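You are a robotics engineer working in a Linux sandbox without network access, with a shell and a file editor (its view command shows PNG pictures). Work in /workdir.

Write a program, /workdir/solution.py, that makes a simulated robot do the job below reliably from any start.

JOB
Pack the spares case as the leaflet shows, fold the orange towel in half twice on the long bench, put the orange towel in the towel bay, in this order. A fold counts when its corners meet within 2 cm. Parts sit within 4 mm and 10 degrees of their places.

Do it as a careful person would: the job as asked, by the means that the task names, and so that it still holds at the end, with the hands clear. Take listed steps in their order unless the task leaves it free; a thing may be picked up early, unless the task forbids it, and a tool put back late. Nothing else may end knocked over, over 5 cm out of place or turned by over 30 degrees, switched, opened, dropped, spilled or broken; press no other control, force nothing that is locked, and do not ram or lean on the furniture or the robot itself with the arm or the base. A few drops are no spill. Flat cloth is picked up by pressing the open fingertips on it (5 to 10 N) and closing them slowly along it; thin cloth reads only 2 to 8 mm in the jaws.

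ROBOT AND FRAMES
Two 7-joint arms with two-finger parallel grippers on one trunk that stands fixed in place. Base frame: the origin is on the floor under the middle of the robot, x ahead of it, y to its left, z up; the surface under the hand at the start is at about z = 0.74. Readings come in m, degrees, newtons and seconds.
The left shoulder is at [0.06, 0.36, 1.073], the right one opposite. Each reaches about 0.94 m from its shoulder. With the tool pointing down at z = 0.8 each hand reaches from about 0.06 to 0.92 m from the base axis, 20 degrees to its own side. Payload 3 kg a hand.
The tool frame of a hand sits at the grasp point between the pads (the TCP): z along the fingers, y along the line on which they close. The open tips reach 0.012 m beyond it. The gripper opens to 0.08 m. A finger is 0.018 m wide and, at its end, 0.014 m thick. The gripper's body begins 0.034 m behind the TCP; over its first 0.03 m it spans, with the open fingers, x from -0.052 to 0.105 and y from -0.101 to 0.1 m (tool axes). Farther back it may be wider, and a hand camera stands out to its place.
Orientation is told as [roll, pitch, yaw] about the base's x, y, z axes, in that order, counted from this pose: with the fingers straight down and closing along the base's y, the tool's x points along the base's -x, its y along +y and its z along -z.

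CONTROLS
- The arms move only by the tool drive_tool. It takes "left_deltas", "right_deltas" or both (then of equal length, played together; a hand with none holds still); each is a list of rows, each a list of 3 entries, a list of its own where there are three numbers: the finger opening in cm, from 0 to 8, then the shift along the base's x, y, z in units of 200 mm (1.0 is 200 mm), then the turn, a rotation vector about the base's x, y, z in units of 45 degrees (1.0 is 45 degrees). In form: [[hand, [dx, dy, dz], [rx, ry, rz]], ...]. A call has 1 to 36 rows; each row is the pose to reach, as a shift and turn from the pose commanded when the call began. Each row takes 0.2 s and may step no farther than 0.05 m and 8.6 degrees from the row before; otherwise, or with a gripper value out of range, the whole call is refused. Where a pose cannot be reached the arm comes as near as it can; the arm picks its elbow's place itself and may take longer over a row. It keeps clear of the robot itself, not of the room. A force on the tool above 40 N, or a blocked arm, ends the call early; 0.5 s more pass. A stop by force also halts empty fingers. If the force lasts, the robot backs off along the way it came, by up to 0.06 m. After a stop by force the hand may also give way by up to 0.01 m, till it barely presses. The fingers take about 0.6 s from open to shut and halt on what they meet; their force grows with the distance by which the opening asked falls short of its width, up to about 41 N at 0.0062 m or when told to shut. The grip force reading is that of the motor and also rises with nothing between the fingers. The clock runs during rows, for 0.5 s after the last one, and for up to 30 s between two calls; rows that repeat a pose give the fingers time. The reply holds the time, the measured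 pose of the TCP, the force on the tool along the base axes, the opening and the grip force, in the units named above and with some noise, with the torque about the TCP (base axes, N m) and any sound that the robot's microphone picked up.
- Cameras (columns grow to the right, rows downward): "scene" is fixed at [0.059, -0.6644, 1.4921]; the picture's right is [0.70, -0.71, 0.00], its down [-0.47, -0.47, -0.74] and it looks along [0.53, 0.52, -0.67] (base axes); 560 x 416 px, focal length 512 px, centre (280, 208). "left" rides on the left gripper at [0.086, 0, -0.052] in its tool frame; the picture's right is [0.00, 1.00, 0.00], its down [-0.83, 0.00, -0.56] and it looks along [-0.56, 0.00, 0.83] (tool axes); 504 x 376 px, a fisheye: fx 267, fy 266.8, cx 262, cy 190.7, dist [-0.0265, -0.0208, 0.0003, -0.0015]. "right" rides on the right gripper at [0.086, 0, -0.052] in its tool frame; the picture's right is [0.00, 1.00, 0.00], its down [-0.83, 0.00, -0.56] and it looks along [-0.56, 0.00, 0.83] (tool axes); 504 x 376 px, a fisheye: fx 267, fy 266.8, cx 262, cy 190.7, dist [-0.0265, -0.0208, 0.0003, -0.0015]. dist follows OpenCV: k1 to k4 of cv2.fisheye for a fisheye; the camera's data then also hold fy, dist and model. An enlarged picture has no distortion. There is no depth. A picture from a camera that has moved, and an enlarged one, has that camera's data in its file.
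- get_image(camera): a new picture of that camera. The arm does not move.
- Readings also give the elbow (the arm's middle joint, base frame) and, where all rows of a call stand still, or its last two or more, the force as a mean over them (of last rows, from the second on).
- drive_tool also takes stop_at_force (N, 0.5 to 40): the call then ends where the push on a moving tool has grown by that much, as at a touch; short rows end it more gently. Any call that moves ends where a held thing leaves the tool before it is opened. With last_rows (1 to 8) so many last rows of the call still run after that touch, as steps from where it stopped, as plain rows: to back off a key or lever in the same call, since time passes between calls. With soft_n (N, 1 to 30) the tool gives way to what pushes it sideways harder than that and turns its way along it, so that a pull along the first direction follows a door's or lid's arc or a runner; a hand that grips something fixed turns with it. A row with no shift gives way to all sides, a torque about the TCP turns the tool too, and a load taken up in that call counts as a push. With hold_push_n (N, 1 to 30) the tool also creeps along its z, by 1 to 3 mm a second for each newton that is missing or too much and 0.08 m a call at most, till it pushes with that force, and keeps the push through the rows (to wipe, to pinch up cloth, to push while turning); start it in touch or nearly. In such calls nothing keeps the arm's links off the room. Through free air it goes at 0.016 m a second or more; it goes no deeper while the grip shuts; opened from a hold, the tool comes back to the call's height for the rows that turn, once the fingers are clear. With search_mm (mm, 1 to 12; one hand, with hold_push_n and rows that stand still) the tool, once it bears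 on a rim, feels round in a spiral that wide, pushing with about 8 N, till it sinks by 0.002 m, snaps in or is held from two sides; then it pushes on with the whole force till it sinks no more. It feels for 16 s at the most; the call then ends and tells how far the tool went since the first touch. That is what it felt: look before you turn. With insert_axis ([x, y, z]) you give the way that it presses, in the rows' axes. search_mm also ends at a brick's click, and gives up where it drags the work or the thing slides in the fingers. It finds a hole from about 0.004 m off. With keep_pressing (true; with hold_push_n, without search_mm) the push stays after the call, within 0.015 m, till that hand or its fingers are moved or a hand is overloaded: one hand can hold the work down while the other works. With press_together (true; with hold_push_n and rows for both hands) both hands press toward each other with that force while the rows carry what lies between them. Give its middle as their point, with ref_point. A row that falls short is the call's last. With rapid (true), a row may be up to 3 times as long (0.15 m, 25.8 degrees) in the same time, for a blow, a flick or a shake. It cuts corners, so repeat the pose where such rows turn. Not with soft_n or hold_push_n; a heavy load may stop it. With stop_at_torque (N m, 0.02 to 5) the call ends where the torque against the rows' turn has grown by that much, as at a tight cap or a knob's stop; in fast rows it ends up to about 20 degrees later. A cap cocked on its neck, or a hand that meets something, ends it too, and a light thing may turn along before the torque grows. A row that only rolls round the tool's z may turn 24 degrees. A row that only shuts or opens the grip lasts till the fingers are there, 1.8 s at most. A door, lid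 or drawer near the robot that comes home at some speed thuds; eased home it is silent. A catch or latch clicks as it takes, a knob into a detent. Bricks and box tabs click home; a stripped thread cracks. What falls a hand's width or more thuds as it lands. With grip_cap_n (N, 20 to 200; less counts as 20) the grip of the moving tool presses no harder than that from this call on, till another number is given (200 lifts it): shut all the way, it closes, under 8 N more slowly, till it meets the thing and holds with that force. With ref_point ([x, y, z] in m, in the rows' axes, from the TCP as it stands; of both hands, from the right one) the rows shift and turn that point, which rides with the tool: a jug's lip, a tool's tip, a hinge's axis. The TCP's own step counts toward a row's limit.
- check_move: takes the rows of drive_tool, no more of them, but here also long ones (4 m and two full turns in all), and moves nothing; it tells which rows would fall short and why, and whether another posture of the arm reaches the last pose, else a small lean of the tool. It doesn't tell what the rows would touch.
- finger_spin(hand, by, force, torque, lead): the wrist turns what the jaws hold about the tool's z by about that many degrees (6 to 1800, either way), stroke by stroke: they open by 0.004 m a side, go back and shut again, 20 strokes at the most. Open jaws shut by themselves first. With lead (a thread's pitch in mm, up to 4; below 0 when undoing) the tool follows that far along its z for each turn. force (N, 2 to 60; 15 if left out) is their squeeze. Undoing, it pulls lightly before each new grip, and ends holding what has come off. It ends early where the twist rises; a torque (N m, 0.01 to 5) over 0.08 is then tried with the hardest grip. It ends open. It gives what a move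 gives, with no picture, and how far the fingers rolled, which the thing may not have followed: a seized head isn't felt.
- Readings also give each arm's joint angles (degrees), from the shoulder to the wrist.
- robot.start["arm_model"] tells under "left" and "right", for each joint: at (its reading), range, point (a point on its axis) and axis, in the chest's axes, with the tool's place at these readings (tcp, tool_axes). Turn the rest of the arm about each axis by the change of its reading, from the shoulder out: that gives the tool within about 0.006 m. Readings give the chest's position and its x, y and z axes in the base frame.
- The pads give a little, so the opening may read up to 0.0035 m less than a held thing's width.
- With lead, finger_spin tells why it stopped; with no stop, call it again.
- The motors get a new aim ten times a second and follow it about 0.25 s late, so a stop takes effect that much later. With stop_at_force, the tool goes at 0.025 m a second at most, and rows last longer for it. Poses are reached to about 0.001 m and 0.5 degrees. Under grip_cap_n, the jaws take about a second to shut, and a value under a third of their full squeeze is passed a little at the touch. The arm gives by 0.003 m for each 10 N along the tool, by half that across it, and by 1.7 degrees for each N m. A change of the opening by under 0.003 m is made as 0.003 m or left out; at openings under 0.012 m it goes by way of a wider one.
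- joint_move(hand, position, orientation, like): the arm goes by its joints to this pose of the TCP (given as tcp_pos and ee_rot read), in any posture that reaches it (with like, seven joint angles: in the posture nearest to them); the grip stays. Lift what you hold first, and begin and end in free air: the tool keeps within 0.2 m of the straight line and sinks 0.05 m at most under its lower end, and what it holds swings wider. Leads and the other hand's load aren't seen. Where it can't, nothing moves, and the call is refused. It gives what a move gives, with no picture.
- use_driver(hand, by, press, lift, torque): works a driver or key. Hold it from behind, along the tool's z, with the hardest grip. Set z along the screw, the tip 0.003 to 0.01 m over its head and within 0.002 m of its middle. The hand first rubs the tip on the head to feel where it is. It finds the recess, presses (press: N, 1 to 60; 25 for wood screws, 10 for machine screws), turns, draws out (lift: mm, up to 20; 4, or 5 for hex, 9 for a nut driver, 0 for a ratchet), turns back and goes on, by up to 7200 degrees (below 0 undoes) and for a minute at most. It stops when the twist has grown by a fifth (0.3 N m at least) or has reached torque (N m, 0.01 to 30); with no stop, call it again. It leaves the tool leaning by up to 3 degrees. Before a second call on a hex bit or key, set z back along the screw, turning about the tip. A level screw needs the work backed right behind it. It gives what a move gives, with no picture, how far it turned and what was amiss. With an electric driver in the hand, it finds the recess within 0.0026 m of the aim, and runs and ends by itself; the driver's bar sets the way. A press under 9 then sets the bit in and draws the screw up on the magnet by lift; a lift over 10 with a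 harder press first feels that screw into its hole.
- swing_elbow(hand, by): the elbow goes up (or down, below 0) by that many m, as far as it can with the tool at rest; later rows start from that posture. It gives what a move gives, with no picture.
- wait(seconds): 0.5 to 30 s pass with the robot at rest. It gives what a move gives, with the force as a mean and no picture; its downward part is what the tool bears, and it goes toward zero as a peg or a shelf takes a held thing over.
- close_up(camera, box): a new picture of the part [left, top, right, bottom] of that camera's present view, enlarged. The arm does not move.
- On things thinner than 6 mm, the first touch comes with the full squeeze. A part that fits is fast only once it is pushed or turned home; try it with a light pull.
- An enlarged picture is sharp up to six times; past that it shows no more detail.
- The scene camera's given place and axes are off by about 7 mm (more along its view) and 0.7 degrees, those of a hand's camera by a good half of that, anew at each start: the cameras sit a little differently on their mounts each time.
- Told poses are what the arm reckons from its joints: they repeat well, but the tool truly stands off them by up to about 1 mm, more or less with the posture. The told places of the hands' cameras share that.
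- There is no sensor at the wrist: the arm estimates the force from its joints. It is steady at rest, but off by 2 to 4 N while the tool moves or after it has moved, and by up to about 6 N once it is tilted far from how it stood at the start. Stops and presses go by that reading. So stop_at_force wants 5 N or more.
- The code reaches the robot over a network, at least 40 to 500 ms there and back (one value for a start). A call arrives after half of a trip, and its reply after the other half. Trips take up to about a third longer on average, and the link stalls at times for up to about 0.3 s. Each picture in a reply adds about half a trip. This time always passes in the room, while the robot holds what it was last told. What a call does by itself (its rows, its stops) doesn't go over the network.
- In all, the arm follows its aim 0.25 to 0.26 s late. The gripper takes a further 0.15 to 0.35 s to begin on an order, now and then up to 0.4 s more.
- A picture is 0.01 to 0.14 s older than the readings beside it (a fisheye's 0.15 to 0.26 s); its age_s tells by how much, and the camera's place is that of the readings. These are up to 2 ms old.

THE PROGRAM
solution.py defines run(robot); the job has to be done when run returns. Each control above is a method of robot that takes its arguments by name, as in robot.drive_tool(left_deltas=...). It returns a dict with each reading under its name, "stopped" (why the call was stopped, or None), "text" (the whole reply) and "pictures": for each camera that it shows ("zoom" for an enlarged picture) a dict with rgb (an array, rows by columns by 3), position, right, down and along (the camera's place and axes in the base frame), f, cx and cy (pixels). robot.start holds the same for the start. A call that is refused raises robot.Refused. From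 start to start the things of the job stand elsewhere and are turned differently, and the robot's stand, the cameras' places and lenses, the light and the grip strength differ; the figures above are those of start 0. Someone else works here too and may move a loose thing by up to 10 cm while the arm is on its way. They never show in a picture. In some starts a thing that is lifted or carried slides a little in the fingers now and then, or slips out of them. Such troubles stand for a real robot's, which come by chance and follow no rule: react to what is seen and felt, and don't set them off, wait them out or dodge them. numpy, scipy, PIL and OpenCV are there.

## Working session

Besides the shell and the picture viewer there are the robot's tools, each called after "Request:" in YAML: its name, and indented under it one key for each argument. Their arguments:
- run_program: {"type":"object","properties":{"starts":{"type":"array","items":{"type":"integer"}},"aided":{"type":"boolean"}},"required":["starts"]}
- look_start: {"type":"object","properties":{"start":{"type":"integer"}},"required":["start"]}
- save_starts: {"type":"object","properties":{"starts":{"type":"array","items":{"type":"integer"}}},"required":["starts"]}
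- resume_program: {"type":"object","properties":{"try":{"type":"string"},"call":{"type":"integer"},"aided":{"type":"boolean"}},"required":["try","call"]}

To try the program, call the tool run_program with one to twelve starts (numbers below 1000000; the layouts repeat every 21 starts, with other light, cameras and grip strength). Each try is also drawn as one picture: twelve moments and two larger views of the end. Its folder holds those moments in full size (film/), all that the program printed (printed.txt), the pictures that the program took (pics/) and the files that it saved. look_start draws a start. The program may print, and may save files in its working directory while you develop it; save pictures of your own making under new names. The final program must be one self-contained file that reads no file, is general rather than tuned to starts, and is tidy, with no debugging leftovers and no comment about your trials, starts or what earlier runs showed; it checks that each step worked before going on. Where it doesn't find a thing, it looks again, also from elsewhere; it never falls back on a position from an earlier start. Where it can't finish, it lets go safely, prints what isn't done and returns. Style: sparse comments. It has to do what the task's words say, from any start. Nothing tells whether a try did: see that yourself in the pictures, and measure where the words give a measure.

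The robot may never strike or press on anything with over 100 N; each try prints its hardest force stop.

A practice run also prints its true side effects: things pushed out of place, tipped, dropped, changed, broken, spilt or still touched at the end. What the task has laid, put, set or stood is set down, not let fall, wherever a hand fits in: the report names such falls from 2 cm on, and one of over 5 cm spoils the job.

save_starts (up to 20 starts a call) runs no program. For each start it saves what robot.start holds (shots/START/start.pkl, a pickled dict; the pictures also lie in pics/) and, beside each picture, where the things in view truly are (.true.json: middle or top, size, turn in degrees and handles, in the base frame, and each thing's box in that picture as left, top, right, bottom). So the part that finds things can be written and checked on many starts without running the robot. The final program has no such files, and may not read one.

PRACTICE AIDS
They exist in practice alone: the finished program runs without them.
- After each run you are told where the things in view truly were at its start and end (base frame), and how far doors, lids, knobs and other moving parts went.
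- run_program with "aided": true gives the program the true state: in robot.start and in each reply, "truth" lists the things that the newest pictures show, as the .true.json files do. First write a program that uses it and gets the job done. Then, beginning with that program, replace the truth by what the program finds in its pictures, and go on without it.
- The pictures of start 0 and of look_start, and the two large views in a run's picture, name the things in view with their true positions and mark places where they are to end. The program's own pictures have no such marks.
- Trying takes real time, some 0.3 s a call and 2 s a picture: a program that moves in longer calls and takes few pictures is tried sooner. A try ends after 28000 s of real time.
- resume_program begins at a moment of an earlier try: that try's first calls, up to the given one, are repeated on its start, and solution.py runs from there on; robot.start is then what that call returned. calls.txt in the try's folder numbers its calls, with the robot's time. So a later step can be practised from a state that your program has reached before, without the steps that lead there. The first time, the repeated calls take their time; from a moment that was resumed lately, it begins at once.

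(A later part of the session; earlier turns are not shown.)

```bash
cd /workdir && cat src/55_packing.py; cat tmp/p3.py
```

```text
# ---------------------------------------------------------------- packing the case

class Packer:
    """Takes the parts to their pockets, by way of the bench where one move will not do."""

    def __init__(self, rig, site):
        self.rig, self.site = rig, site
        self.packed, self.set_down, self.shunned, self.doubted = set(), set(), [], []
        self.last_seen, self.case_known, self.rechecked = {}, False, set()

    # Keeping track of the parts and the case

    def note(self, shape, part):
        site = self.site
        self.packed.discard(shape)
        if not part:
            self.last_seen[shape] = site.parts.pop(shape).centre if shape in site.parts else self.last_seen.get(shape)
            return
        site.parts[shape] = part
        if shape in self.set_down and site.seated(part):
            self.packed.add(shape)

    def update(self, views, middle, reach):
        """Check the known parts against some pictures, and seek the others in them."""
        for view in views:
            weigh(view, self.site)
        for a, b in itertools.combinations(self.doubted, 2):
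            if a.shape is b.shape and norm(a.centre - b.centre) < 0.015:
                explain(a, views)
        for shape in sorted(SHAPES, key=lambda shape: (shape not in self.packed, MATERIALS.index(shape.key))):
            part = self.site.parts.get(shape)
            if part and shape not in self.packed and sum(view.sees(view.project(part.skin())).all() for view in views) > 1:
                part = confirm(part, self.site, views)
                self.note(shape, part)
            if not part:
                part = find_part(shape, self.site, views, middle, reach)
                self.note(shape, part)
            if part:
                explain(part, views, shape in self.packed)

    def survey(self):
        rig, site = self.rig, self.site
        middle = at(site.board.centre, BENCH + 0.02) + 0.04 * site.bench.axes[:, 0]
        views = circle(rig, "left", middle, 0.4, [middle + k * 0.11 * site.board.axes[:, 1] for k in (-1, 1)], 0.2)
        site.board, _ = snap_slab(site.board, views, rectangle(BOARD_HALF, BOARD_TOP), [0.008, 0.004, 0.002, 0.0015],
                                  mount=rig.mount["left"])
        self.update(views, site.board.centre, 0.36)

    def survey_case(self):
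        """Find the case's exact place; returns the pictures of it."""
        rig, site = self.rig, self.site
        for attempt in range(3):
            if attempt:
                rig.park(*SIDE)
                self.move_case(look_round(rig, lambda mosaic: find_case(mosaic, site.bench)))
            middle = at(site.case.world(FOAM_MIDDLE), FOAM)
            views = circle(rig, "right", middle, 0.3, [middle], 0.13)
            mount = rig.mount["right"].copy()
            case, support = fit_case(site.case, [masked(view, site.parts.values()) for view in views], self.unpacked(), 0.03,
                                     None if self.packed else mount)
            if support > 0.35:
                rig.mount["right"], self.case_known = mount, True
                self.move_case(case)
                return views
        raise Trouble("the case is not in sight")

    def unpacked(self):
        return [shape for shape in SHAPES if shape not in self.packed]

    def move_case(self, case):
        old, self.site.case = self.site.case, case
        for shape, part in self.site.parts.items():
            if old.distance(part.centre) < 0:
                self.site.parts[shape] = part.carried((old.centre, old.axes), (case.centre, case.axes))

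    def search(self, shape):
        """Look where a part was last seen, then farther and farther from there."""
        site = self.site
        last = self.last_seen.get(shape)
        last = at(site.board.centre if last is None else last, BENCH + 0.02)
        places = [at(site.bench.world([x, y, 0]), BENCH + 0.02) for x in np.arange(-0.82, 0.2, 0.25) for y in (-0.29, -0.05)]
        for place in [last] + sorted(places, key=lambda place: norm(place - last)):
            hand = "left" if place[1] > 0 else "right"
            if norm((place - SHOULDER[hand])[:2]) < 0.9:
                self.update(circle(self.rig, hand, place, 0.33, [place], 0.17), place, 0.24)
            if shape in site.parts:
                return
        self.doubted.clear()
        raise Trouble(f"the {shape.name} is not in sight")

    def glance(self, hand, part):
        """Look closely at a part and note where it is now."""
        shape = part.shape
        view = self.rig.look(hand, part.centre, shape.height / 2 + 0.025)
        weigh(view, self.site)
        view = masked(view, self.site.parts.values(), part)
        found = confirm(part, self.site, [view]) or find_part(shape, self.site, [view], part.centre, 0.05)
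        if found:
            found = orient(found, view)
        else:
            self.doubted.append(part)
        self.note(shape, found)
        return found

    def examine(self, part, ways):
        """Glance at a part along the easiest of some ways."""
        eyes = part.centre + 0.24 * unit(ways)
        hand, eye = min(itertools.product(SIDE, eyes), key=lambda option: viewpoint(*option, part.centre, 0)[1])
        self.rig.park(OTHER[hand])
        self.rig.face(hand, eye, part.centre)
        return self.glance(hand, part)

    def inspect(self):
        """Look at all the pockets again, and closely at those in doubt."""
        site, views = self.site, self.survey_case()
        for view in views:
            weigh(view, site)
        for shape in [shape for shape in SHAPES if shape in self.packed]:
            seat = site.seat(shape)
            self.note(shape, confirm(seat, site, [masked(view, site.parts.values(), seat) for view in views]))
            for yaw in (180, 90, 270):
                if shape not in self.packed:
                    self.examine(seat, [UP + 0.4 * bearing(yaw + by) for by in (0, -40, 40)])

    # Moving

    def travel(self, hand, terrain, pose, lift, load=np.zeros((0, 3)), grip=None):
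        """Cross over all that is on the bench, no higher than need be, and stop at least some way above a pose."""
        rig, bench, start, routes = self.rig, self.site.bench, self.rig.pose(hand), []
        points = np.r_[terrain.SKIN + 0.06 * terrain.WAYS, load]
        (middle,), (turned,) = route(hand, start, pose, [0.5])
        for pull in (0, 0.1, 0.2):
            stops = [start, (middle - pull * bench.axes[:, 1], turned), pose]
            p, R = (np.concatenate(stack) for stack in zip(*[route(hand, *leg, np.linspace(0, 1, 20))
                                                            for leg in zip(stops, stops[1:])]))
            height = 0.025 - terrain.headroom(points @ R.transpose(0, 2, 1) + p[:, None] * [1, 1, 0])[:, 1].min()
            routes.append((height + pull * (0.4 if bench.distance(stops[1][0]) < -0.1 else 9), height, stops))
        _, height, (start, middle, end) = min(routes, key=lambda option: option[0])
        hover = max(pose[0][2] + lift, TALLEST - (points @ pose[1][2]).min())
        if start[0][2] < height - 0.01:
            self.rise(hand, height - start[0][2])
            if len(load):
                self.check_grip(hand)
        stops = [(at(middle[0], max(height, (start[0][2] + hover) / 2)), middle[1]), (at(end[0], max(height, hover)), end[1])]
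        stops += [(at(end[0], hover), end[1])] * int(height > hover + 0.02)
        rig.go({hand: stops}, grip=grip, rest=1)

    def lower(self, hand, pose, above=0.0, force=8):
        """Go over a pose, at least some way above it, and gently down; returns how far short the hand was held up."""
        rig, (p, R) = self.rig, pose
        for _ in range(2):
            start = rig.pose(hand)
            top = max(start[0][2] - p[2], above)
            over = at(start[0], p[2] + top), start[1]
            count = int(rows_needed(hand, over, (p + top * UP, R))) + 1
            poses = [over, *zip(*route(hand, over, (p + top * UP, R), np.arange(1, count + 1) / count))]
            heights = np.r_[np.arange(top - 0.005, 0.008, -0.005), np.arange(min(top, 0.008) - 0.002, 0, -0.002), 0]
            poses += [(p + height * UP, R) for height in heights]
            if not rig.drive({hand: [(*stop, rig.asked[hand]) for stop in poses]}, stop_at_force=force):
                return 0.0
            if rig.asked[hand] == 0 and not self.holding(hand):
                break
            above = 0.0
        return rig.pose(hand)[0][2] - p[2]

    def feel_in(self, hand, pose):
        """Feel round the rim of a pocket till the part sinks; returns how far short of its pose the hand stays."""
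        self.check_grip(hand)
        self.rig.set_grip([hand], [0] * 3, hold_push_n=6, search_mm=4, insert_axis=[0, 0, -1])
        return self.rig.pose(hand)[0][2] - pose[0][2]

    def rise(self, hand, by):
        p, R = self.rig.pose(hand)
        self.rig.move(hand, (p + min(by, 0.012) * UP, R), (p + by * UP, R), rest=1)

    def holding(self, hand):
        return self.rig.asked[hand] == 0 and self.rig.opening(hand) > 0.003

    def check_grip(self, hand):
        if not self.holding(hand):
            raise Trouble("the part has slipped out")

    def pick(self, part, terrain, move):
        """Returns the gripped part in the tool's frame, or None if it is not where it was thought to be."""
        rig, hand, shape = self.rig, move.hand, part.shape
        rig.park(OTHER[hand])
        rig.untwist(hand)
        self.travel(hand, terrain, move.pose, 0.06, grip=move.opening)
        found = self.glance(hand, part)
        if not found or shape in self.packed or norm(found.centre - part.centre) > 0.006 or angle(found.axis, part.axis) > 12:
            return None
        change = turn(swing(part.axis, found.axis)) if shape.round else found.axes @ part.axes.T
        move.pose = found.centre + change @ (move.pose[0] - part.centre), change @ move.pose[1]
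        if self.lower(hand, move.pose) > 0.003:
            raise Trouble("something is in the way")
        rig.set_grip([hand], [0, 0])
        if not (0.5 * move.width if shape.soft else move.width - 0.005) < rig.opening(hand) < move.girth + 0.004:
            self.doubted.append(found)
            raise Trouble("the part is not gripped")
        p, R = rig.pose(hand)
        return Part(shape, (found.centre - p) @ R * [1, 0, 1], move.hold.R[0].T)

    def measure(self, move, held):
        """Look at the part in the hand and at the case below it; returns the part in the tool's frame."""
        rig, site, hand, shape = self.rig, self.site, move.hand, held.shape
        self.check_grip(hand)
        pose = rig.pose(hand)
        expected = held.carried(ORIGIN, pose)
        view = masked(rig.look(hand, expected.centre, shape.height / 2 + 0.018), site.parts.values(), expected)
        part = fit_held(expected, view, min((rig.opening(hand) + 0.0012) / move.width, 1) if shape.soft else 1)
        if not move.goals.in_case:
            change = turn(swing(expected.axis, part.axis)) if part and angle(expected.axis, part.axis) > 8 else np.eye(3)
            return expected.carried(pose, (pose[0], change @ pose[1])).carried(pose, ORIGIN)
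        part = part or expected
        view = masked(rig.look(hand, at(site.seat(shape).centre, FOAM), 0.075), [part, *site.parts.values()])
        case, support = snap_slab(site.case, [view], foam_edges(self.unpacked()), [0.003, 0.002, 0.0015], yellowness, firm=True)
        if support > 0.22:
            self.move_case(case)
        elif support < 0.1 or shape not in self.rechecked:
            self.rechecked.add(shape)
            self.case_known = False
            raise Trouble("the case may have moved")
        return part.carried(pose, ORIGIN)

    def aim(self, move, terrain, held):
        """The pose in which to let go of a part, given how it sits in the hand."""
        goals = pocket_goals(self.site, held.shape) if move.goals.in_case else move.goals
        hold = Holds(held.local(np.zeros((1, 3))), held.axes.T[None], move.hold.width, move.hold.girth, 0)
        p, R = (stack[0] for stack in hold.poses(goals.centres, goals.axes))
        cost = goals.costs(move.hand, terrain, hold, lenient=True)[0]
        cost += 0.02 * angle(R[..., 0], move.goal[1][:, 0]) + 10 * norm((p - move.goal[0])[:, :2])
        if cost.min() > move.cost + 2.5:
            raise Trouble("the part has slid too far in the fingers")
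        return p[cost.argmin()], R[cost.argmin()]

    def place(self, held, terrain, move):
        """Carry a gripped part to its goal; returns it as let go."""
        rig, hand, into_case = self.rig, move.hand, move.goals.in_case

        def gap():
            return (FOAM if into_case else BENCH) + 0.006 - held.carried(ORIGIN, move.goal).bottom()

        self.travel(hand, terrain, move.goal, 0.03, held.skin())
        for _ in range(3):
            self.check_grip(hand)
            self.lower(hand, (move.goal[0] + gap() * UP, move.goal[1]))
            held = self.measure(move, held)
            p, R = move.goal = self.aim(move, terrain, held)
            if into_case:
                if self.lower(hand, move.goal, gap() - 0.002, 6) < 0.003 or self.feel_in(hand, move.goal) < 0.003:
                    break
            elif self.lower(hand, (p - 0.003 * UP, R), gap(), 6) < 0.014:
                break
        else:
            self.case_known = not into_case
            raise Trouble("the part does not go down")
        self.check_grip(hand)
        part = held.carried(ORIGIN, rig.pose(hand))
        rig.set_grip([hand], [move.girth + 2 * move.goals.play] * 2)
        self.rise(hand, 0.065)
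        return self.site.seat(part.shape) if into_case else part.moved(np.r_[0, 0, BENCH - part.bottom(), 0, 0, 0])

    def give_up(self, shape, terrain, move):
        """Put a part that is still in the hand back where it came from, and forget where it is."""
        rig, hand = self.rig, move.hand
        if self.holding(hand) and rig.miss(hand, *move.pose) > 0.005:
            try:
                self.travel(hand, terrain, move.pose, 0.03, box_corners([-0.02] * 3, [0.02, 0.02, 0.06]))
            except Trouble:
                move.pose = at(rig.pose(hand)[0], BENCH + TIP), rig.pose(hand)[1]
            if self.holding(hand):
                self.lower(hand, move.pose, force=6)
        self.note(shape, None)
        if rig.asked[hand] == 0:
            self.last_seen[shape] = rig.pose(hand)[0]
            rig.set_grip([hand], [move.opening] * 2)
        self.rise(hand, 0.08)
        self.shunned.append(move.pose)

    def transfer(self, part):
        shape, terrain = part.shape, Terrain(self.site, part.shape)
        move = plan_move(self.site, terrain, part, self.shunned)
        if not move and self.site.seated(part):
            self.set_down.add(shape)
            self.note(shape, part)
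            return
        if not move and part.score > 0.6:
            raise Trouble(f"there is no room to take the {shape.name}")
        if not move:
            self.doubted.append(part)
            self.note(shape, None)
            return
        try:
            held = self.pick(part, terrain, move)
            if held:
                del self.site.parts[shape]
                self.set_down.discard(shape)
                part = self.site.parts[shape] = self.place(held, terrain, move)
                if move.goals.in_case:
                    self.set_down.add(shape)
                    self.glance(move.hand, part)
        except FAULTS:
            self.give_up(shape, terrain, move)

    def pack(self, shape):
        for _ in range(10):
            if not self.case_known:
                self.survey_case()
            if shape not in self.site.parts:
                self.search(shape)
            if shape in self.packed:
                return
            part, seat = self.site.parts[shape], self.site.seat(shape)
            for other in self.site.parts.values():
                if other is not part and norm((other.skin() - seat.centre)[:, :2]).min() < shape.radius:
                    raise Trouble(f"the {other.shape.name} lies over the pocket of the {shape.name}")
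            if shape.key in TWO_FACED and 50 < part.tilt() < 130:
                part = self.examine(part, [UP + end * part.axis for end in (1, -1)])
            if part:
                self.transfer(part)

    def pack_all(self):
        """Go through the leaflet's steps, then again for whatever a last look finds amiss; returns what is left."""
        for attempt in range(3):
            wanted = self.unpacked()
            for shape in wanted:
                try:
                    self.pack(shape)
                except FAULTS as trouble:
                    print(f"Passing over a part for now: {trouble}.")
                    self.rig.park(*SIDE)
            self.inspect()
            if not self.unpacked() or (attempt and self.unpacked() == wanted):
                break
        return self.unpacked()
import sys; sys.path.insert(0,'/workdir')
from dv import *
from sol import *
import time
F=pickle.load(open('tmp/found.pkl','rb')); S=pickle.load(open('tmp/sites.pkl','rb'))
site=S[3][1]; site.parts={sh:Part(sh,*F[3][sh.name]) for sh in SHAPES}
f=open('runs/099_start3/parts.pkl','rb'); L=[]
while True:
    try: L.append(pickle.load(f))
    except EOFError: break
k=[l for l in L if l[1]=='seal pot' and l[0]=='find' and l[2][1]<0][0]; sh=shape_of('seal pot'); part=site.parts[sh]=Part(sh,k[2],k[3]); site.parts[SHAPES[0]]=site.seat(SHAPES[0])
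def show(part):
    t=time.time(); m=plan_move(site,Terrain(site,part.shape),part,[])
    return '%.1fs '%(time.time()-t)+('NONE' if not m else '%s c%.1f z%+.0f w%.0f play%.1f'%(m.hand[0],m.cost,(m.pose[0][2]-part.centre[2])*1000,m.width*1000,(m.opening-m.girth)*500))
print(site.case.local(part.centre),show(part))
rng=np.random.default_rng(0)
for sh in SHAPES:
    keep=site.parts[sh]; out=[]
    for k in range(4):
        ax=spin(rng.uniform(0,360))@lean(90)@spin(0 if sh.round else 90); p=Part(sh,np.zeros(3),ax)
        for _ in range(50):
            xy=site.case.world([rng.uniform(-.09,.09),rng.uniform(-.17,-.01),0]); p=Part(sh,at(xy,FOAM+sh.depth(ax)),ax); loc=site.case.local(p.skin())
            if np.abs(loc[:,0]).max()<.094 and loc[:,1].min()>-.171 and loc[:,1].max()<-.011: break
        site.parts[sh]=p; out.append(show(p))
    site.parts[sh]=keep; print(sh.name,out)
```

```bash
cd /workdir; ls; wc -l src/*.py; cat src/90_job.py
```

```text
__pycache__
build.py
devlib.py
devtail.py
dv.py
ed.py
exp_cloth.py
exp_collect.py
exp_f1.py
exp_f2.py
exp_f3.py
exp_full.py
exp_g1.py
exp_k1.py
exp_l1.py
exp_p1.py
exp_p2.py
exp_r1.py
exp_s1.py
exp_s2.py
exp_s3.py
exp_s4.py
exp_s5.py
exp_s6.py
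exp_t1.py
exp_t10.py
exp_t11.py
exp_t12.py
exp_t13.py
exp_t14.py
exp_t15.py
exp_t16.py
exp_t17.py
exp_t18.py
exp_t19.py
exp_t2.py
exp_t20.py
exp_t21.py
exp_t3.py
exp_t30.py
exp_t4.py
exp_t5.py
exp_t6.py
exp_t7.py
exp_t8.py
exp_t9.py
exp_u.py
exp_u2.py
exp_u3.py
exp_u4.py
exp_u5.py
exp_u6.py
lg.sh
lowtail.py
mont.py
packlog.py
pics
runs
shots
sol.py
solution.py
src
start0
tl.sh
tmp
ul.sh
uq.sh
   448 src/00_core.py
    87 src/10_edges.py
    40 src/12_colours.py
    57 src/15_calibrate.py
   205 src/20_shapes.py
    73 src/30_site.py
   195 src/35_survey.py
   271 src/40_finding.py
   249 src/50_planning.py
   335 src/55_packing.py
   223 src/60_cloth.py
   525 src/70_towel.py
    50 src/90_job.py
  2758 total
# ---------------------------------------------------------------- the job

def clear_hands(rig):
    """Set down whatever a hand still holds, and take both hands away."""
    for hand in SIDE:
        if rig.asked[hand] == 0:
            p, R = rig.pose(hand)
            if rig.opening(hand) > 0.002:
                rig.move(hand, (at(p, BENCH + 0.025), R), stop_at_force=8)
            rig.set_grip([hand], [min(rig.opening(hand) + 0.03, 0.08)] * 3)
    rig.park(*SIDE)


def fold_and_stow(rig, site, packer):
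    towel = Towel(rig, site)
    for attempt in range(12):
        try:
            folded = towel.fold_twice(0.017 + 0.0003 * attempt)
            if folded:
                packer.survey_case()
                if towel.put_away(*folded, 0.02):
                    site.towel = np.zeros((0, 3))
                    return True
        except FAULTS as trouble:
            print(f"Starting on the towel again: {trouble}.")
            clear_hands(rig)
            towel.place = look_round(rig, lambda mosaic: find_towel(mosaic, site.bench)).mean(0)
    return False


def run(robot):
    rig, parts, stowed = Rig(robot), SHAPES, False
    try:
        calibrate(rig)
        site = look_round(rig, find_site)
        packer = Packer(rig, site)
        packer.survey()
        parts = packer.pack_all()
        stowed = fold_and_stow(rig, site, packer)
        if not parts:
            packer.inspect()
            parts = packer.pack_all() if packer.unpacked() else []
    except (*FAULTS, robot.Refused) as trouble:
        print(f"Stopped: {trouble}.")
    try:
        clear_hands(rig)
    except (*FAULTS, robot.Refused) as trouble:
        print(f"The hands may not be clear: {trouble}.")
    undone = [f"packing the {shape.name}" for shape in parts] + ["folding and stowing the towel"] * (not stowed)
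    print("Not done: " + ", ".join(undone) + "." if undone else "Done.")
```

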